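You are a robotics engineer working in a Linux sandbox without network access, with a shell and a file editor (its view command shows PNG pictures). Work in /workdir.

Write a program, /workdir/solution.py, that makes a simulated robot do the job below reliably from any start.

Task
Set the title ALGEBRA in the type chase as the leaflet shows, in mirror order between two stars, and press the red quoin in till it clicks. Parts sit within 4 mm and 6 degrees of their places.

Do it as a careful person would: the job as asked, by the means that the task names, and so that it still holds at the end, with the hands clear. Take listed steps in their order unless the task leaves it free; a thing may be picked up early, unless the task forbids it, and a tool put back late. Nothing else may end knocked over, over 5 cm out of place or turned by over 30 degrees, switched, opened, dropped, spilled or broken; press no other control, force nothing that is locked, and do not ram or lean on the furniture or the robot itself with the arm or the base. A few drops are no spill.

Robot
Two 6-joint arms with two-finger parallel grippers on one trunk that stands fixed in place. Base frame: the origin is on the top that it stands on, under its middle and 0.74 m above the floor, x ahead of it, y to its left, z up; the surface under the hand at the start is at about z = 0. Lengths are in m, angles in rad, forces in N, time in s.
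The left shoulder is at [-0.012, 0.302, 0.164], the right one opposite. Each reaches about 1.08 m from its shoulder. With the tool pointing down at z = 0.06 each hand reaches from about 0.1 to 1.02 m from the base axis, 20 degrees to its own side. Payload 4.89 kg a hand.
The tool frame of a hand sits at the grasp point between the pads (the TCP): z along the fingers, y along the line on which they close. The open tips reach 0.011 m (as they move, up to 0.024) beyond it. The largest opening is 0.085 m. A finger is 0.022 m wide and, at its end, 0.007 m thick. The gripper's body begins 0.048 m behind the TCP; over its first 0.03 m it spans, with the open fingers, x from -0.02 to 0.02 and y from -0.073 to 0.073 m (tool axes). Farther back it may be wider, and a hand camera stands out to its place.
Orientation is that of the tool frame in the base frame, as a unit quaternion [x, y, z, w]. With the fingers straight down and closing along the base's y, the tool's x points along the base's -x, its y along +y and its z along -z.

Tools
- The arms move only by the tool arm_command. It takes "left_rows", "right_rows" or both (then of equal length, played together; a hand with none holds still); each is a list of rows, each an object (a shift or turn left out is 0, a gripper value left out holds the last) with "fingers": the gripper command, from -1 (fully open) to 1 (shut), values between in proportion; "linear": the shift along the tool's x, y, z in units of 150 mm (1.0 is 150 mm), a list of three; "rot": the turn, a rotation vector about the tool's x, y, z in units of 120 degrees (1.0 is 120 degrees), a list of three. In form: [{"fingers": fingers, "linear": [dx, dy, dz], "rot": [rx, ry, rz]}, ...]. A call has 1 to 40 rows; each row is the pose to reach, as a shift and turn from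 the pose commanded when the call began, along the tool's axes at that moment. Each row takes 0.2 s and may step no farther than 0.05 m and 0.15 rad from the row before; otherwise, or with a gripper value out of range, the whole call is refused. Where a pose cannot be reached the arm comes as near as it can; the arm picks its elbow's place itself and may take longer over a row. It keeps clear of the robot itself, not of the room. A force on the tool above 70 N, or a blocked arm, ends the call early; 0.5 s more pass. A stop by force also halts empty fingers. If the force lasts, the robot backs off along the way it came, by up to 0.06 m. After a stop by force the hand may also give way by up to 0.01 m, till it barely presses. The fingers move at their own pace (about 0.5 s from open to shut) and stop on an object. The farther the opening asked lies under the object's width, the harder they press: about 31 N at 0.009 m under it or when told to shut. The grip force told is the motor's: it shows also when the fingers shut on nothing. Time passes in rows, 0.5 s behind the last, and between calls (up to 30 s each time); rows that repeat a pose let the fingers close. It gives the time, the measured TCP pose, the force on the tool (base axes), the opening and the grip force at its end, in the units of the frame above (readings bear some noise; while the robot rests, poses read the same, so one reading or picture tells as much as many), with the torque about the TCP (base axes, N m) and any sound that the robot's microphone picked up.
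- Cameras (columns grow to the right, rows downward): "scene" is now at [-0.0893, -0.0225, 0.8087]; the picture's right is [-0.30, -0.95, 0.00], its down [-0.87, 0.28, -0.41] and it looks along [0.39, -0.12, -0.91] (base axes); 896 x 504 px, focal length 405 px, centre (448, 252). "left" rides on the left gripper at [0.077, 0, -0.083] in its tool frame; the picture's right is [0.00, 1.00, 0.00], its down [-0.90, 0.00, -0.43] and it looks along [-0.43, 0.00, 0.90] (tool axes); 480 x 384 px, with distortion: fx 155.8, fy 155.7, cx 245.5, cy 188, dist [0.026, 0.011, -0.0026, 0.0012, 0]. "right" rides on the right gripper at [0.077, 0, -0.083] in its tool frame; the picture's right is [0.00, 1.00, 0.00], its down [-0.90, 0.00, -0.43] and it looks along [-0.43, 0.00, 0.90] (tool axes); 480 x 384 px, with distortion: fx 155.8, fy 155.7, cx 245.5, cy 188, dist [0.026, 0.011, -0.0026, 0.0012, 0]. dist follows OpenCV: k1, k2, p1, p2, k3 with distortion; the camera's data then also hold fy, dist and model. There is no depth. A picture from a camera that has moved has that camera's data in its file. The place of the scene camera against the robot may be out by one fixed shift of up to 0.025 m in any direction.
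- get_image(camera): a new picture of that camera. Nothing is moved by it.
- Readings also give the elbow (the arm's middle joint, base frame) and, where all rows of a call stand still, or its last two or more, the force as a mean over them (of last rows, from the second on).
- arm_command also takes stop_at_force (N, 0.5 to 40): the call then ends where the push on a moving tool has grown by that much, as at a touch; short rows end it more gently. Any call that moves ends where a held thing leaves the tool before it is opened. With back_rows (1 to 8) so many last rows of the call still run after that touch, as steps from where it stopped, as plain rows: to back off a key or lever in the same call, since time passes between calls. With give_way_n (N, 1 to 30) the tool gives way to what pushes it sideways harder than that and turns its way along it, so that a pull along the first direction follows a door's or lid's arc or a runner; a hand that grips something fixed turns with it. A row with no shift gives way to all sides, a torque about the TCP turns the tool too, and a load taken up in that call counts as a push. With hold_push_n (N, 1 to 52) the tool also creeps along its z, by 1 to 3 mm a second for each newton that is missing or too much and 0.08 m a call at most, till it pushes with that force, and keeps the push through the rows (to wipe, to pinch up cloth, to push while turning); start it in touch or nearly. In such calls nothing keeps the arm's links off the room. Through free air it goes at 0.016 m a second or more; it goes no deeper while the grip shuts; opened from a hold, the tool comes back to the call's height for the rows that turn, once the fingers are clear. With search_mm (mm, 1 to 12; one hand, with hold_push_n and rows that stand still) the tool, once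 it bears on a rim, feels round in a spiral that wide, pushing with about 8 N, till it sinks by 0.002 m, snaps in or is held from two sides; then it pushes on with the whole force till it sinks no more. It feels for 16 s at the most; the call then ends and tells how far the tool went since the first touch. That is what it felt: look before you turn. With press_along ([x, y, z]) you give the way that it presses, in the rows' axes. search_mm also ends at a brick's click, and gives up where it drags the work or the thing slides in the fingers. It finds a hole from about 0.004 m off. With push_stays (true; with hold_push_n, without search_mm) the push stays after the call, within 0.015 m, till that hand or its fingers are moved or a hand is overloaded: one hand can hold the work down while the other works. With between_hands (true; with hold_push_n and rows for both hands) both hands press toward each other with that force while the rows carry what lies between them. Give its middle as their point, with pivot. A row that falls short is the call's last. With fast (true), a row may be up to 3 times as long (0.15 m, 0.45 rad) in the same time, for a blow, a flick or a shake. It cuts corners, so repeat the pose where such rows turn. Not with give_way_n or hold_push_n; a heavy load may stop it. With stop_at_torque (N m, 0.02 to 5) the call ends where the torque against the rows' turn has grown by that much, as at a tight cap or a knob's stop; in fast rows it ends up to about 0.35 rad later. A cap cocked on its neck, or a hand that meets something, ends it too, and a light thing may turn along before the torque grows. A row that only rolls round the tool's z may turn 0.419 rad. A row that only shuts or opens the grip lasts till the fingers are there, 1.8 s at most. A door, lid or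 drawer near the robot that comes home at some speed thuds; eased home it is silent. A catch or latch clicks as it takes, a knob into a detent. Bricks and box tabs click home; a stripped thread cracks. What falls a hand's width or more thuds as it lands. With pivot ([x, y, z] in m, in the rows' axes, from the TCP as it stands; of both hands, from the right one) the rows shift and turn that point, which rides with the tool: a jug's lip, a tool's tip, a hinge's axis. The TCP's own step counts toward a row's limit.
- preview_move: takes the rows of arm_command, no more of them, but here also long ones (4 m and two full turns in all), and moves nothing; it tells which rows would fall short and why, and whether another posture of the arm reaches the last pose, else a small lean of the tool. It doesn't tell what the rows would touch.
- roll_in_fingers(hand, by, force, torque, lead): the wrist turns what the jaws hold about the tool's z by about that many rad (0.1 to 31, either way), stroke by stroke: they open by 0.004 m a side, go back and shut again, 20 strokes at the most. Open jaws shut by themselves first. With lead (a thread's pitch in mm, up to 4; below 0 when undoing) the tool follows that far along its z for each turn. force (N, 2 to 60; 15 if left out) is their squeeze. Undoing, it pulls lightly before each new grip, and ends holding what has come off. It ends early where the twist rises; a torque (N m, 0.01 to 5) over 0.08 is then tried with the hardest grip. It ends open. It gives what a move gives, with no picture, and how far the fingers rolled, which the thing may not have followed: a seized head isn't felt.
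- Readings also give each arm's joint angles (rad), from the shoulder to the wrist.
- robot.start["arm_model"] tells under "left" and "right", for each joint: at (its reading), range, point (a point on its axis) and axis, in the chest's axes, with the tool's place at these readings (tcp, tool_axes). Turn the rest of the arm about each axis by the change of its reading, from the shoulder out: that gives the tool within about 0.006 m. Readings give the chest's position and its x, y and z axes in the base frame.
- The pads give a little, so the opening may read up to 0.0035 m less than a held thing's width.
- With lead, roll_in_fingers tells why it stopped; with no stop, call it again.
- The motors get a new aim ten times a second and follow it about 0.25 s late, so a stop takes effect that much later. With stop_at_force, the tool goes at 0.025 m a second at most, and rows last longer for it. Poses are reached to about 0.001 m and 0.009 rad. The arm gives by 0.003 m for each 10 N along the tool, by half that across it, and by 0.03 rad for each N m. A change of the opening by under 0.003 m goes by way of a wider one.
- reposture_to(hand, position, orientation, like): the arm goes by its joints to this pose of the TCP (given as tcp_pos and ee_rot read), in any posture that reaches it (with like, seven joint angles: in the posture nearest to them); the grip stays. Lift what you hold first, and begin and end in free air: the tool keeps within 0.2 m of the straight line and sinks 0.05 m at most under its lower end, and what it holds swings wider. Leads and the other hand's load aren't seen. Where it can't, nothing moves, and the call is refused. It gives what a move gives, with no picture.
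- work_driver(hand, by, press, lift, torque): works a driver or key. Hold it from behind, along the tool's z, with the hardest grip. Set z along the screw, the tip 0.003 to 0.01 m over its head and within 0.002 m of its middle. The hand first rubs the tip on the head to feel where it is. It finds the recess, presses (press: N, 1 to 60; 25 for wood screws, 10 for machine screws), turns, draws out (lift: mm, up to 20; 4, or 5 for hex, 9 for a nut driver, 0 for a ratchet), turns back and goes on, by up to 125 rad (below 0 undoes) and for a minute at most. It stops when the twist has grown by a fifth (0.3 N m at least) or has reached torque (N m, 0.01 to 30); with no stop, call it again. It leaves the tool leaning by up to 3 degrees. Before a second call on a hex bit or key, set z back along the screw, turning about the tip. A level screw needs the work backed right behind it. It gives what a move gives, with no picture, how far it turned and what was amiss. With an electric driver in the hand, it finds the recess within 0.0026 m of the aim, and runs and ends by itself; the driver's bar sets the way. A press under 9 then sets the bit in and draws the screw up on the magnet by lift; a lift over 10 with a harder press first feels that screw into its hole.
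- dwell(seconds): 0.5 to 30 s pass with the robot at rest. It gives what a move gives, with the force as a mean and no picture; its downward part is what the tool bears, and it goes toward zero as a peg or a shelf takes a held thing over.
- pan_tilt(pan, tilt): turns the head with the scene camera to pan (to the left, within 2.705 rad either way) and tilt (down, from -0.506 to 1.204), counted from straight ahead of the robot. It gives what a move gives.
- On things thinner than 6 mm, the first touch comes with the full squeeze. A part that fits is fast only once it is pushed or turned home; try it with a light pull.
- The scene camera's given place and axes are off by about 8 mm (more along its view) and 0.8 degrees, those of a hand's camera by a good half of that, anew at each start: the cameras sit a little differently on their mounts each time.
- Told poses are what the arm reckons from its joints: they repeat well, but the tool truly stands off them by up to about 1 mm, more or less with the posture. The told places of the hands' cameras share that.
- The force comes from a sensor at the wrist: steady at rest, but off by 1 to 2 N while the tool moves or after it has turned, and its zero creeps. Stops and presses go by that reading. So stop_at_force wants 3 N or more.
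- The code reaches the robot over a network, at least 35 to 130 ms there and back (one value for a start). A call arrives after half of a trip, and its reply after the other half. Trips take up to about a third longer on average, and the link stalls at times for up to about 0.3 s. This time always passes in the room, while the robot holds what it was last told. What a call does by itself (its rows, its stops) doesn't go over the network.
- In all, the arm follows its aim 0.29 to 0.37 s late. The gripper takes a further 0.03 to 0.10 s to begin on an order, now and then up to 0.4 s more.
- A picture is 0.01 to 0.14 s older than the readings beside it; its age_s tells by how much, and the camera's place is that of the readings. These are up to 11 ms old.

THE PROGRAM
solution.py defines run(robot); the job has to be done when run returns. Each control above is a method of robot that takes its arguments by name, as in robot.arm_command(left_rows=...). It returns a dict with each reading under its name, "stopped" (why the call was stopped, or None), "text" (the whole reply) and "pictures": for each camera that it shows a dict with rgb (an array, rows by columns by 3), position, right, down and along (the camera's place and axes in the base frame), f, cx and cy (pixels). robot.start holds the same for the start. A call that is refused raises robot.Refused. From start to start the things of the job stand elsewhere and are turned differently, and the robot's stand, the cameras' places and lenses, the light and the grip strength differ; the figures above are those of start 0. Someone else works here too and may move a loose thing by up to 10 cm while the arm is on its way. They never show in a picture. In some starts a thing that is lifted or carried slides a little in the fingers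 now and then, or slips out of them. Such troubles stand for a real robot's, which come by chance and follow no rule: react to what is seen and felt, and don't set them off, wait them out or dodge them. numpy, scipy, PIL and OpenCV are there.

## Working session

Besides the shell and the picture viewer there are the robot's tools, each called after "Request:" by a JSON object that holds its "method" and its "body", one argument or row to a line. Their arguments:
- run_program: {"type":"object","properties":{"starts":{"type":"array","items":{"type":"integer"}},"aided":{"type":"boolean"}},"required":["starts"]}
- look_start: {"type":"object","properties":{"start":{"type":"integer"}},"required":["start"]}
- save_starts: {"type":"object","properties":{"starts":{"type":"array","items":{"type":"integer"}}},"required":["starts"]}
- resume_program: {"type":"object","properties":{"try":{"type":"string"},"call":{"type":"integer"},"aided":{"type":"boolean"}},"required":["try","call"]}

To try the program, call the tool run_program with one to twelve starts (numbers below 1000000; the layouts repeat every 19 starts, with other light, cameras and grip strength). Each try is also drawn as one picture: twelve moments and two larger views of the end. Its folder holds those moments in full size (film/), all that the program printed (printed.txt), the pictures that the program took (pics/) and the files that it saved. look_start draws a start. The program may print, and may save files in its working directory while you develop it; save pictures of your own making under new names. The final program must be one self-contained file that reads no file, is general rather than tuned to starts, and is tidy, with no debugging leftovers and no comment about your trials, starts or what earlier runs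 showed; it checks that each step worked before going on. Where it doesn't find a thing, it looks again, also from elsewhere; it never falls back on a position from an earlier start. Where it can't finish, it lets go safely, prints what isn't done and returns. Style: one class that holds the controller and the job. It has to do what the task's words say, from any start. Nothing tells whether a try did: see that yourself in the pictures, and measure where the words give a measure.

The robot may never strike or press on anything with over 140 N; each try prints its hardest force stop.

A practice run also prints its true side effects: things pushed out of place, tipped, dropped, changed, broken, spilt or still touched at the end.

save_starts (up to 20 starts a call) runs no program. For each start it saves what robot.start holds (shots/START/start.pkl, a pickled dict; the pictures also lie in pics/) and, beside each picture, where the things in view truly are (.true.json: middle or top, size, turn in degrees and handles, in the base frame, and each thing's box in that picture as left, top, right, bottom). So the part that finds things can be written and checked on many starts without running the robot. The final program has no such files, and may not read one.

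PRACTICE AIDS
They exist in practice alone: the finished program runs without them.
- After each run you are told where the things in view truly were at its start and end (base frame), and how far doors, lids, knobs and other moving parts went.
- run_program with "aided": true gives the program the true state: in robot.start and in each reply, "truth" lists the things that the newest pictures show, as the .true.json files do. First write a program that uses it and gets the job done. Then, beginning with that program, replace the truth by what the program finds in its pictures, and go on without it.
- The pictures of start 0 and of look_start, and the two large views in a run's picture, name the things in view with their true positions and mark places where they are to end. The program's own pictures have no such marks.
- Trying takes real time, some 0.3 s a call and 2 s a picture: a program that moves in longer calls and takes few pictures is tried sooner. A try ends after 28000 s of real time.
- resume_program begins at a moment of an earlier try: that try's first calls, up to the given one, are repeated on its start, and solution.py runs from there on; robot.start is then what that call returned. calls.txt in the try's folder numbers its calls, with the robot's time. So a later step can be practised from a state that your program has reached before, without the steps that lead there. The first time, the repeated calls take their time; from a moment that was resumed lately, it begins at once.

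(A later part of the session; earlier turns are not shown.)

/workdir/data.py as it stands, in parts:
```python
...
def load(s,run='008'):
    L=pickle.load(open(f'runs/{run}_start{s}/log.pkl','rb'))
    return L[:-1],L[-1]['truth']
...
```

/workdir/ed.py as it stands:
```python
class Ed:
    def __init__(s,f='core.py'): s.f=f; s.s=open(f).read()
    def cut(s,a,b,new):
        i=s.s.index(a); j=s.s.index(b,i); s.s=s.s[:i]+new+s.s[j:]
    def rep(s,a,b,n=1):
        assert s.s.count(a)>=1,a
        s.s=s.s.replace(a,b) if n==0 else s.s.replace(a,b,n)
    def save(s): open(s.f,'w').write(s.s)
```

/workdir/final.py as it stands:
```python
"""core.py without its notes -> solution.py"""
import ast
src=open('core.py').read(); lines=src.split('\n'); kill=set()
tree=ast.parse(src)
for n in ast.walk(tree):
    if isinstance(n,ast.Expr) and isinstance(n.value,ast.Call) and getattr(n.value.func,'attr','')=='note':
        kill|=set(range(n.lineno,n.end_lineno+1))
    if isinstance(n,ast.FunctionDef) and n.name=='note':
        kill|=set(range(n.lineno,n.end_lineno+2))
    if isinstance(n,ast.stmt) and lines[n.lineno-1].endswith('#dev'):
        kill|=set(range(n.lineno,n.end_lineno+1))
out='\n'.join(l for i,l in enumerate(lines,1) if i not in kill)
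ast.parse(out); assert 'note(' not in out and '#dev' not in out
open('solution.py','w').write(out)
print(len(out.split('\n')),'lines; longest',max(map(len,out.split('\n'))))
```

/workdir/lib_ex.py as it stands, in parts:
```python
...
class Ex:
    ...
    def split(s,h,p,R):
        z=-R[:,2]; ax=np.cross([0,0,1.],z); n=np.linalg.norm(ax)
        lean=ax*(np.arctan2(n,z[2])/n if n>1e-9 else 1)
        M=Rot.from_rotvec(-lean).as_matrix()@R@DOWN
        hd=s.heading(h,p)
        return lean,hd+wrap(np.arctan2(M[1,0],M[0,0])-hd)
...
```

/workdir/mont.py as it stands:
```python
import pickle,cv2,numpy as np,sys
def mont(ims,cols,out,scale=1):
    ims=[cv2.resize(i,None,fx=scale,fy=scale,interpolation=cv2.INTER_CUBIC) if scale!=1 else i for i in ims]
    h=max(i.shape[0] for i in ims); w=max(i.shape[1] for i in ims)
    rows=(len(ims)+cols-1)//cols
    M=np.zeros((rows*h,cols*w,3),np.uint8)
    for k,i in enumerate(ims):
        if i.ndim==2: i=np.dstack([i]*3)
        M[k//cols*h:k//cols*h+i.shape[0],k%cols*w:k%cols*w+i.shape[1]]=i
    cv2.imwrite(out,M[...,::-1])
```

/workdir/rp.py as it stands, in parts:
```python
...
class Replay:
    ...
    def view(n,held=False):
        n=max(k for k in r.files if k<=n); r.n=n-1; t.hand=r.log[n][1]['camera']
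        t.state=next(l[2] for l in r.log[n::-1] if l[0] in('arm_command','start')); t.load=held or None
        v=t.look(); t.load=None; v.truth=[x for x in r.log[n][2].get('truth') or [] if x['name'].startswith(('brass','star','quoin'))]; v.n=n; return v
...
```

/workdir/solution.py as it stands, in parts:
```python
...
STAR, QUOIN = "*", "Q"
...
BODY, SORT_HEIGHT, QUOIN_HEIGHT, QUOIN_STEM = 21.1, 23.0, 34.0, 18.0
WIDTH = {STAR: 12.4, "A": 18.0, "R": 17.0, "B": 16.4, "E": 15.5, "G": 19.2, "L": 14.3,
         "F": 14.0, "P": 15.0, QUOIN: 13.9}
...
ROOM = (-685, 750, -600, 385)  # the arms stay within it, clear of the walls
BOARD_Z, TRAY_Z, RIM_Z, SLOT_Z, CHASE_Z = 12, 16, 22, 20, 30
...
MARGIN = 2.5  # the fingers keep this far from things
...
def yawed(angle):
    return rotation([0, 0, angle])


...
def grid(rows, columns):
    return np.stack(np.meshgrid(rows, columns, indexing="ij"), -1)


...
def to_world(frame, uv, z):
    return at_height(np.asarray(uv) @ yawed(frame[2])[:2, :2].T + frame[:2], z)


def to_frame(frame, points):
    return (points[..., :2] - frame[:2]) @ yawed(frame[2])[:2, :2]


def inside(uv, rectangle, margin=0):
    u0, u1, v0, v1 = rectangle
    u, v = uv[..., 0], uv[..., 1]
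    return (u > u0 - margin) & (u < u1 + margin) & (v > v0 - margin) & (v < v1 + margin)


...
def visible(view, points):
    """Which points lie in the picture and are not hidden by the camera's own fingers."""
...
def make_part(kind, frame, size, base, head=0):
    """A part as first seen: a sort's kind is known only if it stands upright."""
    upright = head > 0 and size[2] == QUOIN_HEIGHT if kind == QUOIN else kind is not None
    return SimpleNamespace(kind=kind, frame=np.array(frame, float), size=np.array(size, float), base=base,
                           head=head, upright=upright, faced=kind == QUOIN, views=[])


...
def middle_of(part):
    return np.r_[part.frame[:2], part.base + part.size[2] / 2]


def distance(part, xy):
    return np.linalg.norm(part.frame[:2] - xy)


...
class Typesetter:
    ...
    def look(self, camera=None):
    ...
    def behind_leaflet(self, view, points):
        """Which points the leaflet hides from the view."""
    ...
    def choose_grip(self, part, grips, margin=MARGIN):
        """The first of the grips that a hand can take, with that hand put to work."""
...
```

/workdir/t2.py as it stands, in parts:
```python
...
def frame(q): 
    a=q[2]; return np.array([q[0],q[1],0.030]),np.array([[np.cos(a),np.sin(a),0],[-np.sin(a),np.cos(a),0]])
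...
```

```bash
cd /workdir && diff core_v4.py core.py; for n in 251 425 715 717 777 847 854 1073 1133 1182; do sed -n ${n}p solution.py; done; ls runs | tail -5
```

```text
875,878c875,882
<         # The chase's label, its red mark and the line look somewhat like parts, so more is asked there.
<         fits = [(scores.mean() - 0.14 * (part.base < LINE_Z and inside(to_frame(self.chase, part.frame), CHASE)), part)
<                 for scores, part in fits if self.is_new(part)]
<         return max([(0.56 - 0.012 * min(self.setbacks, 8), None)] + fits, key=lambda fit: fit[0])[1]
---
>         best, least = None, 0.56 - 0.012 * min(self.setbacks, 8)
>         for scores, part in fits:
>             # The chase's label, its red mark and the line look somewhat like parts, so more is asked there.
>             on_chase = part.base < LINE_Z and inside(to_frame(self.chase, part.frame), CHASE, 5)
>             score = scores.mean() - 0.14 * on_chase
>             if score > least and self.is_new(part):
>                 best, least = part, score
>         return best
906c910
<         hidden = [part.frame[:2] for part in self.seated if view and shows_face(part) and self.read_face(
---
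>         hidden = [part for part in self.seated if view and shows_face(part) and self.read_face(
908,910c912,916
<         self.note("line", hidden)
<         if hidden:
<             self.inspect(np.mean(hidden, 0), [LINE_Z, CHASE_Z])
---
>         self.note("line", [part.kind for part in hidden])
>         while hidden:
>             xy = np.mean([part.frame[:2] for part in hidden if distance(part, hidden[0].frame[:2]) < 25], 0)
>             self.inspect(xy, [LINE_Z, CHASE_Z])
>             hidden = [part for part in hidden if distance(part, xy) > 30]
        images.append(np.dstack([colour / 0.08, np.log(r + g + 50) / 0.15, np.log((g + 20) / (r + 20)) / 0.05]))
        return self.board is not None and not inside(to_frame(self.board, points[:2]), ROOM, -70 - margin).all()
        for u, v, z, yaw, tilt in ((0, 40, 170, 0, 0), (0, 65, 90, 0, 0), (60 * side, 60, 95, -0.7 * side, 0.35),
                                   (0, 30, 95, 0, -0.45), (-35, 0, 90, np.pi / 2, 0), (35, 0, 90, np.pi / 2, 0)):
            good &= (np.linalg.norm(points - view.position, axis=-1) < 420) & ~self.behind_leaflet(view, points)
        points = middle_of(part) + 0.35 * part.size * [*product((-1, 0, 1), repeat=3)] @ yawed(part.frame[2]).T
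        sort = make_part(face.kind, np.r_[face.middle[:2], face.turn], (WIDTH[face.kind], BODY, SORT_HEIGHT), z)
        points = to_world(self.board, grid(np.arange(-280, 281, 20), np.arange(-120, 111, 10)), 0).reshape(-1, 3)
        group = [part] + [other for other in self.loose if other is not part and distance(other, part.frame[:2]) < 50]
        return make_part(kind, frame, (WIDTH[kind], BODY, QUOIN_HEIGHT if kind == QUOIN else SORT_HEIGHT), SLOT_Z, 1)
019_start15
019_start9
020_start13
020_start2
020_start6
```

```bash
cd /workdir && cat > e51.py <<'EOF'
from ed import Ed
e=Ed()
e.rep('''        colour = np.maximum(r - 1.45 * g, 0) / (r + 60) if red else (1.5 * g - 0.5 * r - b) / (g + b + 100)
        images.append(np.dstack([colour / 0.08, np.log(r + g + 50) / 0.15, np.log((g + 20) / (r + 20)) / 0.05]))
''','''        colour = np.maximum(r - 1.45 * g, 0) / (r + 60) if red else (1.5 * g - 0.5 * r - b) / (g + b + 100)
        brightness, hue = np.log(r + g + 50), np.log((g + 20) / (r + 20))
        images.append(np.dstack([colour / 0.08, brightness / 0.15, hue / 0.05]))
''')
e.rep('''        return self.board is not None and not inside(to_frame(self.board, points[:2]), ROOM, -70 - margin).all()
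''','''        if self.board is None:
            return False
        return not inside(to_frame(self.board, points[:2]), ROOM, -70 - margin).all()
''')
e.rep('''        for u, v, z, yaw, tilt in ((0, 40, 170, 0, 0), (0, 65, 90, 0, 0), (60 * side, 60, 95, -0.7 * side, 0.35),
                                   (35, 0, 90, -np.pi / 2, 0), (-35, 0, 90, -np.pi / 2, 0),
                                   (0, 30, 95, 0, -0.45), (-35, 0, 90, np.pi / 2, 0), (35, 0, 90, np.pi / 2, 0)):
''','''        stations = [(0, 40, 170, 0, 0), (0, 65, 90, 0, 0), (60 * side, 60, 95, -0.7 * side, 0.35),
                    (35, 0, 90, -np.pi / 2, 0), (-35, 0, 90, -np.pi / 2, 0), (0, 30, 95, 0, -0.45),
                    (-35, 0, 90, np.pi / 2, 0), (35, 0, 90, np.pi / 2, 0)]
        for u, v, z, yaw, tilt in stations:
''')
e.rep('''            good = binary_erosion(visible(view, points), iterations=4)
            good &= (np.linalg.norm(points - view.position, axis=-1) < 420) & ~self.behind_leaflet(view, points)
''','''            good = binary_erosion(visible(view, points), iterations=4) & ~self.behind_leaflet(view, points)
            good &= np.linalg.norm(points - view.position, axis=-1) < 420
''')
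e.rep('''        points = middle_of(part) + 0.35 * part.size * [*product((-1, 0, 1), repeat=3)] @ yawed(part.frame[2]).T
''','''        within = 0.35 * part.size * list(product((-1, 0, 1), repeat=3))
        points = middle_of(part) + within @ yawed(part.frame[2]).T
''')
e.rep('''        sort = make_part(face.kind, np.r_[face.middle[:2], face.turn], (WIDTH[face.kind], BODY, SORT_HEIGHT), z)
''','''        sort = make_part(face.kind, np.r_[face.middle[:2], face.turn], upright_size(face.kind), z)
''')
e.rep('''        return make_part(kind, frame, (WIDTH[kind], BODY, QUOIN_HEIGHT if kind == QUOIN else SORT_HEIGHT), SLOT_Z, 1)
''','''        return make_part(kind, frame, upright_size(kind), SLOT_Z, 1)
''')
e.rep('''def shows_face(part):''','''def upright_size(kind):
    return WIDTH[kind], BODY, QUOIN_HEIGHT if kind == QUOIN else SORT_HEIGHT


def shows_face(part):''')
e.rep('''        points = to_world(self.board, grid(np.arange(-280, 281, 20), np.arange(-120, 111, 10)), 0).reshape(-1, 3)
''','''        uv = grid(np.arange(-280, 281, 20), np.arange(-120, 111, 10)).reshape(-1, 2)
        points = to_world(self.board, uv, 0)
''')
e.cut('''        group = [part] + [other for other in self.loose if other is not part''','''            grip = self.choose_grip(each, self.all_grips''','''        others = [other for other in self.loose if other is not part and distance(other, part.frame[:2]) < 50]
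        plain = [(each, 500, MARGIN) for each in [part] + others if each.kind not in self.homes]
        awkward = [(each, None, MARGIN) for each in [part] + others]
        for each, count, margin in plain + awkward + [(part, None, 0)]:
''')
e.rep('''    def look(self, camera=None):
''','''    def look(self, camera=None):
        """A white-balanced view from the working hand's camera, or from the one named."""
''')
e.rep('''class Typesetter:
''','''class Typesetter:
    """Moves the arms, keeps track of what the cameras have found, and sets the line part by part."""

''')
e.save()
EOF
python3 e51.py && python3 final.py && awk 'length>110{print FILENAME": "FNR": "length}' solution.py; python3 -c "import solution" && grep -n -i -E "start [0-9]|trial|debug|print\(|open\(|truth|#dev|TODO" solution.py; cp solution.py final_a.py; md5sum solution.py
```

```text
1406 lines; longest 110
1378:            print("Not done: still to be set:", " ".join(self.unset()))
1380:            print("The line is set and the quoin has clicked.")
1382:            print("Not done: spare sorts that may be out of place:", " ".join(self.strays()))
1400:                print("A move was refused:", refusal)
36e500e3a3d72341691bdb4cffaa9a1a  solution.py
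```

Request:
{"method": "run_program", "body": {
  "starts": [1008,2121,3054,4235,5148,6272]
}}

```text
start 1008: the program ran to its end; ended at 1329 s after 914 calls; force stops 0; side effects: none; picture: runs/021_start1008/film.png
truly, at the start (base frame, m): star ornament middle [0.242, -0.064, 0.024], turned -55.0 degrees; brass a letter middle [0.34, -0.273, 0.028], turned 68.0 degrees; brass r letter middle [0.284, -0.348, 0.012], turned -161.0 degrees; brass b letter middle [0.231, 0.027, 0.024], turned -133.0 degrees; brass e letter middle [0.469, -0.059, 0.024], turned 49.0 degrees; brass g letter middle [0.406, 0.353, 0.024], turned -43.0 degrees; brass l letter middle [0.271, 0.361, 0.024], turned 74.0 degrees; brass a letter middle [0.259, 0.097, 0.024], turned 136.0 degrees; star ornament middle [0.435, 0.159, 0.024], turned 115.0 degrees; quoin middle [0.358, -0.22, 0.033], turned -29.0 degrees; leaflet middle [0.626, -0.028, 0.133], turned -89.0 degrees; brass p letter middle [0.381, -0.147, 0.028], turned -92.0 degrees; brass f letter middle [0.313, 0.193, 0.028], turned -90.0 degrees; cream work board middle [0.357, 0.023, 0.011], turned -90.0 degrees; type chase middle [0.337, 0.023, 0.021], turned -90.0 degrees
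truly, at the end (base frame, m): star ornament middle [0.337, 0.097, 0.032], turned -90.0 degrees; brass a letter middle [0.337, -0.019, 0.032], turned -90.0 degrees; brass r letter middle [0.337, 0.064, 0.032], turned -90.0 degrees; brass b letter middle [0.337, 0.047, 0.032], turned -90.0 degrees; brass e letter middle [0.337, 0.032, 0.032], turned -90.0 degrees; brass g letter middle [0.337, 0.014, 0.032], turned -90.0 degrees; brass l letter middle [0.337, -0.002, 0.032], turned -90.0 degrees; brass a letter middle [0.337, 0.082, 0.032], turned -90.0 degrees; star ornament middle [0.337, -0.034, 0.032], turned -90.0 degrees; quoin middle [0.337, -0.05, 0.037], turned -91.0 degrees; yellow duster middle [0.514, -0.643, 0.024], its own corners [[0.421, -0.615, 0.007], [0.455, -0.665, 0.006], [0.565, -0.721, 0.006], [0.52, -0.542, 0.016]], 25% lying open; rag tray middle [0.387, -0.632, 0.007], turned -90.0 degrees; blue paste cloth middle [0.282, -0.62, 0.027], its own corners [[0.344, -0.62, 0.015], [0.302, -0.696, 0.006], [0.351, -0.654, 0.006], [0.242, -0.529, 0.001]], 20% lying open; brass f letter middle [0.313, 0.193, 0.028], turned -90.0 degrees; brass p letter middle [0.381, -0.147, 0.028], turned -92.0 degrees
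The line is set and the quoin has clicked.

start 2121: the program ran to its end; ended at 715 s after 512 calls; force stops 0; side effects: none; picture: runs/021_start2121/film.png
truly, at the start (base frame, m): star ornament middle [0.273, -0.028, 0.024], turned 169.0 degrees; brass a letter middle [0.423, -0.015, 0.024], turned 176.0 degrees; brass r letter middle [0.235, -0.112, 0.024], turned 179.0 degrees; brass b letter middle [0.222, -0.067, 0.024], turned 63.0 degrees; brass e letter middle [0.442, -0.277, 0.024], turned -10.0 degrees; brass g letter middle [0.425, 0.257, 0.024], turned 148.0 degrees; brass l letter middle [0.464, -0.18, 0.024], turned 69.0 degrees; brass a letter middle [0.405, 0.038, 0.024], turned -129.0 degrees; star ornament middle [0.318, 0.222, 0.028], turned 94.0 degrees; quoin middle [0.297, -0.261, 0.033], turned 165.0 degrees; leaflet middle [0.644, -0.103, 0.133], turned -88.0 degrees; brass p letter middle [0.381, -0.247, 0.028], turned -92.0 degrees; brass f letter middle [0.313, 0.093, 0.028], turned -90.0 degrees; cream work board middle [0.357, -0.077, 0.011], turned -90.0 degrees; type chase middle [0.337, -0.077, 0.021], turned -90.0 degrees; yellow duster middle [0.514, -0.743, 0.024], its own corners [[0.421, -0.715, 0.007], [0.455, -0.765, 0.006], [0.565, -0.821, 0.006], [0.52, -0.642, 0.016]], 25% lying open
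truly, at the end (base frame, m): star ornament middle [0.337, -0.003, 0.032], turned -90.0 degrees; brass a letter middle [0.337, -0.018, 0.032], turned -90.0 degrees; brass r letter middle [0.337, -0.036, 0.032], turned -90.0 degrees; brass b letter middle [0.337, -0.053, 0.032], turned -90.0 degrees; brass e letter middle [0.337, -0.068, 0.032], turned -90.0 degrees; brass g letter middle [0.337, -0.086, 0.032], turned -90.0 degrees; brass l letter middle [0.337, -0.102, 0.032], turned -90.0 degrees; brass a letter middle [0.337, -0.119, 0.032], turned -90.0 degrees; star ornament middle [0.337, -0.134, 0.032], turned -90.0 degrees; quoin middle [0.337, -0.15, 0.037], turned -91.0 degrees; brass p letter middle [0.381, -0.247, 0.028], turned -92.0 degrees; yellow duster middle [0.514, -0.743, 0.024], its own corners [[0.421, -0.715, 0.007], [0.455, -0.765, 0.006], [0.565, -0.821, 0.006], [0.52, -0.642, 0.016]], 25% lying open
The line is set and the quoin has clicked.

start 3054: the program ran to its end; ended at 562 s after 409 calls; force stops 0; side effects: none; picture: runs/021_start3054/film.png
truly, at the start (base frame, m): star ornament middle [0.441, -0.328, 0.024], turned 134.0 degrees; brass a letter middle [0.467, -0.089, 0.024], turned -72.0 degrees; brass r letter middle [0.235, -0.049, 0.024], turned -54.0 degrees; brass b letter middle [0.433, 0.038, 0.024], turned -104.0 degrees; brass e letter middle [0.253, -0.352, 0.024], turned -54.0 degrees; brass g letter middle [0.435, -0.011, 0.024], turned 29.0 degrees; brass l letter middle [0.256, 0.241, 0.024], turned 18.0 degrees; brass a letter middle [0.357, 0.144, 0.028], turned 136.0 degrees; star ornament middle [0.394, 0.275, 0.012], turned -94.0 degrees; quoin middle [0.316, -0.231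, 0.033], turned 53.0 degrees; brass p letter middle [0.381, -0.247, 0.028], turned -92.0 degrees; leaflet middle [0.635, -0.081, 0.133], turned -93.0 degrees; brass f letter middle [0.313, 0.093, 0.028], turned -90.0 degrees; type chase middle [0.337, -0.077, 0.021], turned -90.0 degrees; cream work board middle [0.357, -0.077, 0.011], turned -90.0 degrees
truly, at the end (base frame, m): star ornament middle [0.337, -0.003, 0.032], turned -90.0 degrees; brass a letter middle [0.337, -0.019, 0.032], turned -90.0 degrees; brass r letter middle [0.337, -0.036, 0.032], turned -90.0 degrees; brass b letter middle [0.337, -0.053, 0.032], turned -90.0 degrees; brass e letter middle [0.337, -0.069, 0.032], turned -90.0 degrees; brass g letter middle [0.337, -0.086, 0.032], turned -90.0 degrees; brass l letter middle [0.337, -0.103, 0.032], turned -90.0 degrees; brass a letter middle [0.337, -0.119, 0.032], turned -90.0 degrees; star ornament middle [0.337, -0.134, 0.032], turned -90.0 degrees; quoin middle [0.337, -0.15, 0.037], turned -90.0 degrees; brass p letter middle [0.381, -0.247, 0.028], turned -92.0 degrees; yellow duster middle [0.513, -0.743, 0.024], its own corners [[0.42, -0.715, 0.007], [0.454, -0.765, 0.006], [0.565, -0.822, 0.006], [0.52, -0.642, 0.016]], 25% lying open
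The line is set and the quoin has clicked.

start 4235: the program ran to its end; ended at 510 s after 338 calls; force stops 0; side effects: none; picture: runs/021_start4235/film.png
truly, at the start (base frame, m): star ornament middle [0.443, -0.198, 0.024], turned -138.0 degrees; brass a letter middle [0.313, -0.241, 0.028], turned -122.0 degrees; brass r letter middle [0.451, -0.3, 0.024], turned 30.0 degrees; brass b letter middle [0.434, -0.064, 0.024], turned 113.0 degrees; brass e letter middle [0.396, -0.34, 0.012], turned 55.0 degrees; brass g letter middle [0.422, 0.106, 0.024], turned 166.0 degrees; brass l letter middle [0.223, -0.079, 0.024], turned 81.0 degrees; brass a letter middle [0.226, 0.112, 0.024], turned 101.0 degrees; star ornament middle [0.26, -0.051, 0.024], turned 47.0 degrees; quoin middle [0.32, -0.133, 0.033], turned -72.0 degrees; leaflet middle [0.637, 0.062, 0.133], turned -86.0 degrees; brass p letter middle [0.381, -0.147, 0.028], turned -92.0 degrees; blue paste cloth middle [0.282, -0.62, 0.027], its own corners [[0.343, -0.62, 0.015], [0.302, -0.696, 0.006], [0.351, -0.654, 0.006], [0.242, -0.529, 0.001]], 20% lying open; cream work board middle [0.357, 0.023, 0.011], turned -90.0 degrees; type chase middle [0.337, 0.023, 0.021], turned -90.0 degrees; rag tray middle [0.387, -0.632, 0.007], turned -90.0 degrees
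truly, at the end (base frame, m): star ornament middle [0.337, -0.034, 0.032], turned -90.0 degrees; brass a letter middle [0.337, -0.019, 0.032], turned -90.0 degrees; brass r letter middle [0.337, 0.064, 0.032], turned -90.0 degrees; brass b letter middle [0.337, 0.047, 0.032], turned -90.0 degrees; brass e letter middle [0.337, 0.031, 0.032], turned -90.0 degrees; brass g letter middle [0.337, 0.014, 0.032], turned -91.0 degrees; brass l letter middle [0.337, -0.003, 0.032], turned -91.0 degrees; brass a letter middle [0.337, 0.082, 0.032], turned -90.0 degrees; star ornament middle [0.337, 0.097, 0.032], turned -90.0 degrees; quoin middle [0.337, -0.05, 0.037], turned 89.0 degrees; yellow duster middle [0.513, -0.643, 0.024], its own corners [[0.42, -0.615, 0.007], [0.454, -0.665, 0.006], [0.565, -0.722, 0.006], [0.52, -0.542, 0.016]], 25% lying open; rag tray middle [0.387, -0.632, 0.007], turned -90.0 degrees; blue paste cloth middle [0.282, -0.62, 0.027], its own corners [[0.343, -0.62, 0.015], [0.302, -0.696, 0.006], [0.351, -0.654, 0.006], [0.242, -0.529, 0.001]], 20% lying open; brass f letter middle [0.313, 0.193, 0.028], turned -90.0 degrees; brass p letter middle [0.381, -0.147, 0.028], turned -92.0 degrees
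The line is set and the quoin has clicked.

start 5148: the program ran to its end; ended at 636 s after 396 calls; force stops 0; side effects: none; picture: runs/021_start5148/film.png
truly, at the start (base frame, m): star ornament middle [0.235, -0.275, 0.012], turned 100.0 degrees; brass a letter middle [0.399, -0.244, 0.024], turned -19.0 degrees; brass r letter middle [0.414, 0.164, 0.024], turned -22.0 degrees; brass e letter middle [0.323, -0.302, 0.012], turned 15.0 degrees; brass g letter middle [0.294, 0.36, 0.028], turned 147.0 degrees; brass l letter middle [0.405, 0.306, 0.024], turned -54.0 degrees; brass a letter middle [0.366, 0.428, 0.012], turned -72.0 degrees; star ornament middle [0.2, 0.141, 0.024], turned -159.0 degrees; quoin middle [0.274, -0.09, 0.033], turned 104.0 degrees; leaflet middle [0.583, 0.006, 0.133], turned -90.0 degrees; brass p letter middle [0.331, -0.097, 0.028], turned -92.0 degrees; brass f letter middle [0.263, 0.243, 0.028], turned -90.0 degrees
truly, at the end (base frame, m): star ornament middle [0.287, 0.016, 0.032], turned -90.0 degrees; brass a letter middle [0.287, 0.132, 0.032], turned -90.0 degrees; brass r letter middle [0.287, 0.114, 0.032], turned -90.0 degrees; brass b letter middle [0.287, 0.097, 0.032], turned -90.0 degrees; brass e letter middle [0.287, 0.082, 0.032], turned -90.0 degrees; brass g letter middle [0.287, 0.064, 0.032], turned -90.0 degrees; brass l letter middle [0.287, 0.048, 0.032], turned -90.0 degrees; brass a letter middle [0.287, 0.031, 0.032], turned -90.0 degrees; star ornament middle [0.287, 0.147, 0.032], turned -90.0 degrees; quoin middle [0.287, 0.0, 0.037], turned -91.0 degrees; yellow duster middle [0.463, -0.593, 0.024], its own corners [[0.37, -0.565, 0.007], [0.404, -0.615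, 0.006], [0.515, -0.672, 0.006], [0.47, -0.492, 0.016]], 25% lying open; rag tray middle [0.337, -0.582, 0.007], turned -90.0 degrees; blue paste cloth middle [0.232, -0.57, 0.027], its own corners [[0.293, -0.57, 0.015], [0.252, -0.646, 0.006], [0.301, -0.604, 0.006], [0.192, -0.479, 0.001]], 20% lying open; brass f letter middle [0.263, 0.243, 0.028], turned -90.0 degrees
The line is set and the quoin has clicked.

start 6272: the program ran to its end; ended at 1146 s after 823 calls; force stops 0; side effects: none; picture: runs/021_start6272/film.png
truly, at the start (base frame, m): star ornament middle [0.346, -0.067, 0.024], turned 127.0 degrees; brass a letter middle [0.321, -0.11, 0.024], turned 124.0 degrees; brass b letter middle [0.242, 0.268, 0.028], turned -170.0 degrees; brass e letter middle [0.339, -0.198, 0.024], turned 144.0 degrees; brass g letter middle [0.116, 0.065, 0.024], turned 126.0 degrees; brass l letter middle [0.376, 0.006, 0.024], turned 169.0 degrees; brass a letter middle [0.316, -0.003, 0.024], turned -33.0 degrees; star ornament middle [0.152, 0.312, 0.024], turned -55.0 degrees; quoin middle [0.227, -0.265, 0.033], turned 50.0 degrees; leaflet middle [0.551, 0.021, 0.133], turned -90.0 degrees; yellow duster middle [0.414, -0.693, 0.024], its own corners [[0.321, -0.665, 0.007], [0.355, -0.715, 0.006], [0.465, -0.771, 0.006], [0.42, -0.592, 0.016]], 25% lying open; cream work board middle [0.257, -0.027, 0.011], turned -90.0 degrees; type chase middle [0.237, -0.027, 0.021], turned -90.0 degrees; brass f letter middle [0.213, 0.143, 0.028], turned -90.0 degrees; brass p letter middle [0.281, -0.197, 0.028], turned -92.0 degrees
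truly, at the end (base frame, m): star ornament middle [0.237, 0.047, 0.032], turned -90.0 degrees; brass a letter middle [0.237, 0.032, 0.032], turned -90.0 degrees; brass r letter middle [0.237, 0.014, 0.032], turned -90.0 degrees; brass b letter middle [0.237, -0.003, 0.032], turned -90.0 degrees; brass e letter middle [0.237, -0.018, 0.032], turned -90.0 degrees; brass g letter middle [0.237, -0.036, 0.032], turned -90.0 degrees; brass l letter middle [0.237, -0.052, 0.032], turned -90.0 degrees; brass a letter middle [0.237, -0.069, 0.032], turned -90.0 degrees; star ornament middle [0.236, -0.084, 0.032], turned -90.0 degrees; quoin middle [0.237, -0.1, 0.037], turned -90.0 degrees; yellow duster middle [0.414, -0.693, 0.024], its own corners [[0.321, -0.665, 0.007], [0.355, -0.715, 0.006], [0.465, -0.771, 0.006], [0.42, -0.592, 0.016]], 25% lying open; brass p letter middle [0.281, -0.197, 0.028], turned -92.0 degrees; rag tray middle [0.287, -0.682, 0.007], turned -90.0 degrees
The line is set and the quoin has clicked.
```

View /workdir/runs/021_start1008/film.png

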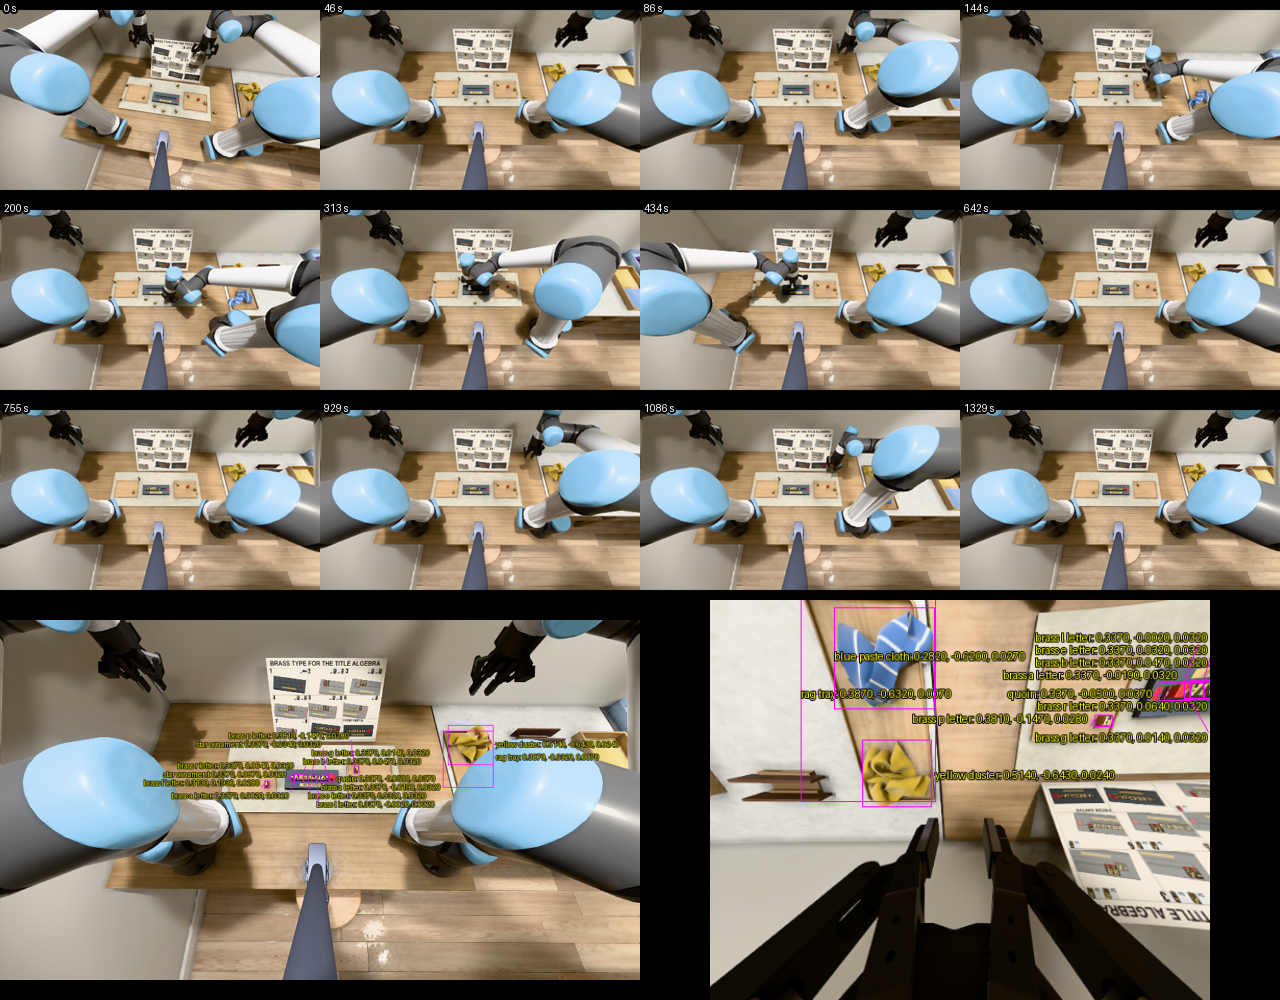

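```bash
cd /workdir; ls runs/021_start1008; head -c 1500 runs/021_start1008/calls.txt; echo; for d in runs/021_*; do echo $d $(grep -c "left the tool" $d/calls.txt); done
```

```text
calls.txt
film
film.png
pics
printed.txt
solution.py
1 1.9 s arm_command
2 4.2 s arm_command
3 6.2 s arm_command
4 9.0 s arm_command
5 10.3 s arm_command
6 11.5 s pan_tilt
7 11.6 s get_image
8 14.9 s arm_command
9 18.5 s arm_command
10 18.6 s get_image
11 20.2 s arm_command
12 20.3 s get_image
13 23.1 s arm_command
14 23.2 s get_image
15 26.2 s arm_command
16 26.3 s get_image
17 27.9 s arm_command
18 28.0 s get_image
19 32.2 s arm_command
20 32.3 s get_image
21 36.5 s arm_command
22 36.5 s get_image
23 38.1 s arm_command
24 38.2 s get_image
25 45.7 s arm_command
26 49.7 s arm_command
27 49.8 s get_image
28 51.4 s arm_command
29 51.5 s get_image
30 54.3 s arm_command
31 54.4 s get_image
32 59.8 s arm_command
33 59.9 s get_image
34 61.4 s arm_command
35 61.5 s get_image
36 65.7 s arm_command
37 65.8 s get_image
38 70.0 s arm_command
39 70.1 s get_image
40 71.7 s arm_command
41 71.8 s get_image
42 74.8 s preview_move
43 79.0 s arm_command
44 79.1 s get_image
45 79.2 s preview_move
46 81.6 s arm_command
47 81.7 s get_image
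48 81.8 s preview_move
49 83.8 s arm_command
50 83.9 s get_image
51 84.0 s preview_move
52 86.0 s arm_command
53 86.1 s get_image
54 88.5 s arm_command
55 88.6 s preview_move
56 91.8 s arm_command
57 91.9 s get_image
58 92.0 s preview_move
59 94.4 s arm_command
60 94.5 s get_image
61 94.6 s preview_move
62 96.6 s arm_command
63 96.7 s get_image
64 96.8 s preview_move
65 98.7 s arm_command
66 98.8 s get_image
67 103.8 s preview_move
68 107.0 s arm_command
69 107.1 s get_image
70 107.3 s preview_move
71 108.8 s arm
runs/021_start1008 0
runs/021_start2121 0
runs/021_start3054 0
runs/021_start4235 0
runs/021_start5148 0
runs/021_start6272 0
```

```bash
cd /workdir && ls runs/021_start1008/pics | head -8; ls runs/021_start1008/pics | wc -l; cat runs/021_start1008/pics/$(ls runs/021_start1008/pics | grep json | sed -n 40p) | head -c 700; echo; cat pv.py; cat rp.py
```

```text
000_left.json
000_left.png
000_right.json
000_right.png
000_scene.json
000_scene.png
009_scene.json
009_scene.png
486
{"position": [0.3403, -0.1042, 0.1551], "right": [0.3969, 0.9081, -0.133], "down": [0.6941, -0.2021, 0.691], "along": [0.6006, -0.3665, -0.7106], "f": 155.8, "cx": 245.5, "cy": 188.0, "fy": 155.7, "dist": [0.026, 0.011, -0.0026, 0.0012, 0], "model": "radial", "age_s": 0.111}
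# usage: pv.py run cols scale call[:x0,y0,x1,y1] ...   (call = number of the get_image call)
import sys,glob,cv2,numpy as np
from mont import mont
run,cols,scale=sys.argv[1],int(sys.argv[2]),float(sys.argv[3])
calls=[int(l.split()[0]) for l in open(f'runs/{run}/calls.txt') if 'get_image' in l]
fs=sorted((f for f in glob.glob(f'runs/{run}/pics/*.png') if not f.split('/')[-1].startswith('000')),key=lambda f:int(f.split('/')[-1].split('_')[0]))
ims=[]
for a in sys.argv[4:]:
    c,*box=a.split(':'); c=int(c); k=max(i for i,x in enumerate(calls) if x<=c)
    im=cv2.imread(fs[k])[...,::-1].copy()
    if box: x0,y0,x1,y1=map(int,box[0].split(',')); im=im[y0:y1,x0:x1].copy()
    cv2.putText(im,str(calls[k]),(2,12),0,0.4,(0,255,255),1); ims.append(im)
print(len(calls),len(fs))
mont(ims,cols,'v/a.png',scale)
"""Recorded runs: views (with the calibrated mounts) and truth by call number."""
import pickle,glob,cv2,numpy as np,os,importlib.util,sys
from types import SimpleNamespace
np.set_printoptions(suppress=True,precision=2,linewidth=200)
class Stop(Exception): pass
class Replay:
    class Refused(Exception): pass
    def __init__(s,run,until=10**9):
        s.log=pickle.load(open(f'runs/{run}/rec.pkl','rb')); s.start=s.log[0][2]; s.n=0; s.until=until
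        fs=sorted((f for f in glob.glob(f'runs/{run}/pics/*.png') if not os.path.basename(f).startswith('000')),key=lambda f:int(os.path.basename(f).split('_')[0]))
        s.files=dict(zip([i for i,l in enumerate(s.log) if l[0]=='get_image'],fs))
    def reply(s,n):
        out=s.log[n][2]
        if n in s.files:
            c=s.log[n][1]['camera']; out={**out,'pictures':{c:{**out['pictures'][c],'rgb':cv2.imread(s.files[n])[...,::-1]}}}
        return out
    def __getattr__(s,name):
        def g(**k):
            s.n+=1
            if s.n>s.until or s.n>=len(s.log): raise Stop
            assert s.log[s.n][0]==name,(s.n,name,s.log[s.n][0]); return s.reply(s.n)
        return g
def controller(run,until):
    """the run's own code, replayed up to a call"""
    src=open(f'runs/{run}/solution.py').read().split('# ---- dev hooks')[0]; g={'__name__':'old'}; exec(src,g)
    r=Replay(run,until); t=g['Typesetter'](r)
    try: t.run()
    except Stop: pass
    return t,r
def setup(run):
    import core
    f=f'runs/{run}/cal.pkl'
    if not os.path.exists(f):
        n=next(int(l[1:].split()[0]) for l in open(f'runs/{run}/notes.txt') if 'sightings' in l or ' trace ' in l)
        t,r=controller(run,n); pickle.dump((t.mount,t.white,t.chase,t.board),open(f,'wb'))
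    r=Replay(run); t=core.Typesetter(r); t.mount,t.white,t.chase,t.board=pickle.load(open(f,'rb'))
    def view(n,held=False):
        n=max(k for k in r.files if k<=n); r.n=n-1; t.hand=r.log[n][1]['camera']
        t.state=next(l[2] for l in r.log[n::-1] if l[0] in('arm_command','start')); t.load=held or None
        v=t.look(); t.load=None; v.truth=[x for x in r.log[n][2].get('truth') or [] if x['name'].startswith(('brass','star','quoin'))]; v.n=n; return v
    return t,r,view
def crop(v,P,half=22,z=6):
    import core
    c=core.project(v,np.array(P,float)); M=np.array([[z,0,z*(half-c[0])],[0,z,z*(half-c[1])]])
    return cv2.warpAffine(np.clip(v.rgb,0,255).astype(np.uint8),M,(2*half*z,2*half*z),flags=cv2.INTER_CUBIC),lambda X:(core.project(v,X)-c+half)*z
def draw(v,box,half=22,z=6):
    import core
    mid=np.r_[box[:2],box[6]+box[5]/2]; im,f=crop(v,mid,half,z); C=f(mid+core.CORNERS*box[3:6]/2@core.yawed(box[2]).T)
    for i,j in core.EDGES: cv2.line(im,tuple(map(int,C[i].clip(-9999,9999).round())),tuple(map(int,C[j].clip(-9999,9999).round())),(0,255,255),1)
    cv2.putText(im,str(v.n),(2,12),0,0.4,(0,255,0),1)
    return im
```

```bash
cd /workdir && cat > lp.py <<'EOF'
import sys,glob,json,numpy as np
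run=sys.argv[1]; t0,t1=map(float,sys.argv[2:4])
calls=[(int(l.split()[0]),float(l.split()[1])) for l in open(f'runs/{run}/calls.txt') if 'get_image' in l]
fs=sorted((f for f in glob.glob(f'runs/{run}/pics/*.json') if not f.split('/')[-1].startswith('000')),key=lambda f:int(f.split('/')[-1].split('_')[0]))
out=[]
for (c,t),f in zip(calls,fs):
    if t0<=t<=t1:
        j=json.load(open(f)); p=np.array(j['position'])*1000
        out.append(f"{c}@{t:.0f}{f.split('_')[-1][0]}({p[0]:.0f},{p[1]:.0f},{p[2]:.0f})")
print(' '.join(out))
EOF
python3 lp.py 021_start1008 400 1330
```

```text
289@402l(339,136,170) 301@418l(338,136,183) 304@424l(177,-31,176) 310@434l(338,-35,170) 322@451l(338,-33,184) 326@462r(523,3,176) 333@478r(338,-50,170) 339@487r(337,-48,184) 343@494l(354,405,176) 349@505l(338,86,170) 364@526l(338,88,184) 368@534l(266,334,192) 380@553l(290,301,156) 383@556l(350,241,155) 386@560l(278,302,179) 392@571l(339,68,170) 398@580l(340,69,191) 401@583l(400,-3,168) 404@587l(280,-2,168) 407@589l(279,-3,170) 410@591l(339,57,169) 413@597l(423,96,282) 416@600l(258,197,283) 419@602l(318,296,284) 422@604l(432,386,283) 426@610r(422,-54,283) 429@613r(256,-152,282) 432@615r(316,-254,282) 435@618r(433,-343,283) 439@626l(311,54,168) 442@632l(493,219,142) 445@635l(573,245,140) 449@645r(516,-271,140) 452@649r(555,-195,139) 456@658l(331,180,171) 459@661l(320,70,170) 462@665l(320,53,170) 465@667l(309,-58,170) 468@674l(389,280,156) 471@676l(365,360,156) 474@681l(335,176,169) 477@683l(255,152,170) 480@689l(473,46,283) 483@692l(308,146,284) 486@694l(367,246,283) 489@696l(483,336,283) 493@702r(474,-4,282) 496@705r(306,-104,282) 499@707r(366,-204,283) 502@709r(481,-294,282) 506@718l(310,54,168) 510@726r(328,-140,172) 513@728r(305,-33,169) 516@737r(595,-310,139) 520@748r(563,-188,171) 524@759l(469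,52,141) 527@762l(554,36,139) 530@767l(317,277,156) 533@769l(333,361,156) 536@775l(387,124,171) 539@777l(325,31,170) 542@782l(326,-10,170) 545@784l(397,38,169) 548@789l(543,127,140) 552@800l(564,244,140) 556@810r(364,-136,168) 559@812r(343,-28,170) 562@817r(447,-28,282) 565@820r(282,-128,283) 568@822r(341,-228,283) 571@824r(456,-318,283) 575@830l(448,70,282) 578@833l(283,172,284) 581@835l(342,272,283) 584@837l(458,361,282) 587@843l(309,54,169) 590@847l(309,318,152) 593@849l(301,403,152) 597@858r(375,-168,154) 600@860r(363,-83,156) 604@870l(373,180,170) 607@872l(343,71,171) 611@882r(292,-218,157) 614@884r(283,-134,155) 617@888r(321,-43,169) 620@890r(255,8,170) 623@893r(287,-61,169) 626@895r(340,5,169) 629@910r(335,-128,181) 637@922r(422,-53,282) 640@925r(256,-153,283) 643@927r(316,-253,283) 646@929r(432,-343,282) 650@935l(424,96,283) 653@938l(258,197,283) 656@940l(318,296,283) 659@942l(433,386,284) 662@948l(311,53,166) 666@956r(358,-203,155) 669@958r(325,-125,156) 673@965l(415,212,152) 676@966l(383,133,152) 680@974r(323,-333,156) 683@976r(288,-254,155) 687@982l(296,250,157) 690@984l(265,171,156) 694@991r(339,-278,156) 697@993r(304,-201,155) 700@996r(329,-134,170) 703@998r(250,-101,169) 706@1004r(328,-36,169) 709@1005r(294,41,170) 712@1011r(260,-140,156) 715@1013r(230,-221,156) 719@1022l(533,396,140) 722@1025l(567,320,140) 725@1030l(300,35,169) 728@1031l(269,-43,170) 732@1042r(260,-176,154) 735@1044r(227,-99,157) 738@1050r(289,-14,170) 741@1052r(254,63,169) 744@1060r(523,-377,139) 747@1062r(602,-407,140) 750@1068r(371,-110,171) 753@1070r(291,-78,169) 756@1075r(259,-97,156) 759@1078r(292,-173,156) 762@1086r(549,-307,140) 766@1097r(546,-198,139) 769@1101r(439,-141,155) 772@1102r(404,-62,155) 775@1112r(472,-3,284) 778@1114r(307,-104,282) 781@1116r(365,-204,282) 784@1119r(482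,-292,283) 788@1125l(472,47,281) 791@1127l(308,146,282) 794@1130l(368,247,283) 797@1132l(482,336,283) 800@1138l(310,54,168) 804@1146r(337,-142,170) 807@1148r(301,-37,170) 810@1153r(302,-44,170) 813@1155r(306,41,170) 816@1162r(326,-78,185) 828@1180r(213,-37,152) 831@1182r(298,-44,152) 834@1185r(200,-58,175) 840@1195r(338,-86,170) 846@1204r(337,-83,184) 849@1207r(314,-342,179) 856@1222r(336,53,172) 862@1231r(337,56,184) 866@1239l(360,124,151) 870@1248l(515,196,150) 874@1258l(468,97,175) 881@1274l(338,37,171) 899@1298l(338,38,184) 903@1306r(290,-183,190) 909@1317r(338,29,182)
```

```bash
cd /workdir && python3 pv.py 021_start1008 4 1.6 368:150,40,350,240 380:150,60,350,260 386:150,40,350,240 392:150,40,350,240 398:150,40,350,240 401:150,60,350,260 404:150,60,350,260 410:150,60,350,260 629:150,40,350,240 810:150,60,350,260 813:150,60,350,260 816:150,40,350,240
```

```text
240 240
```

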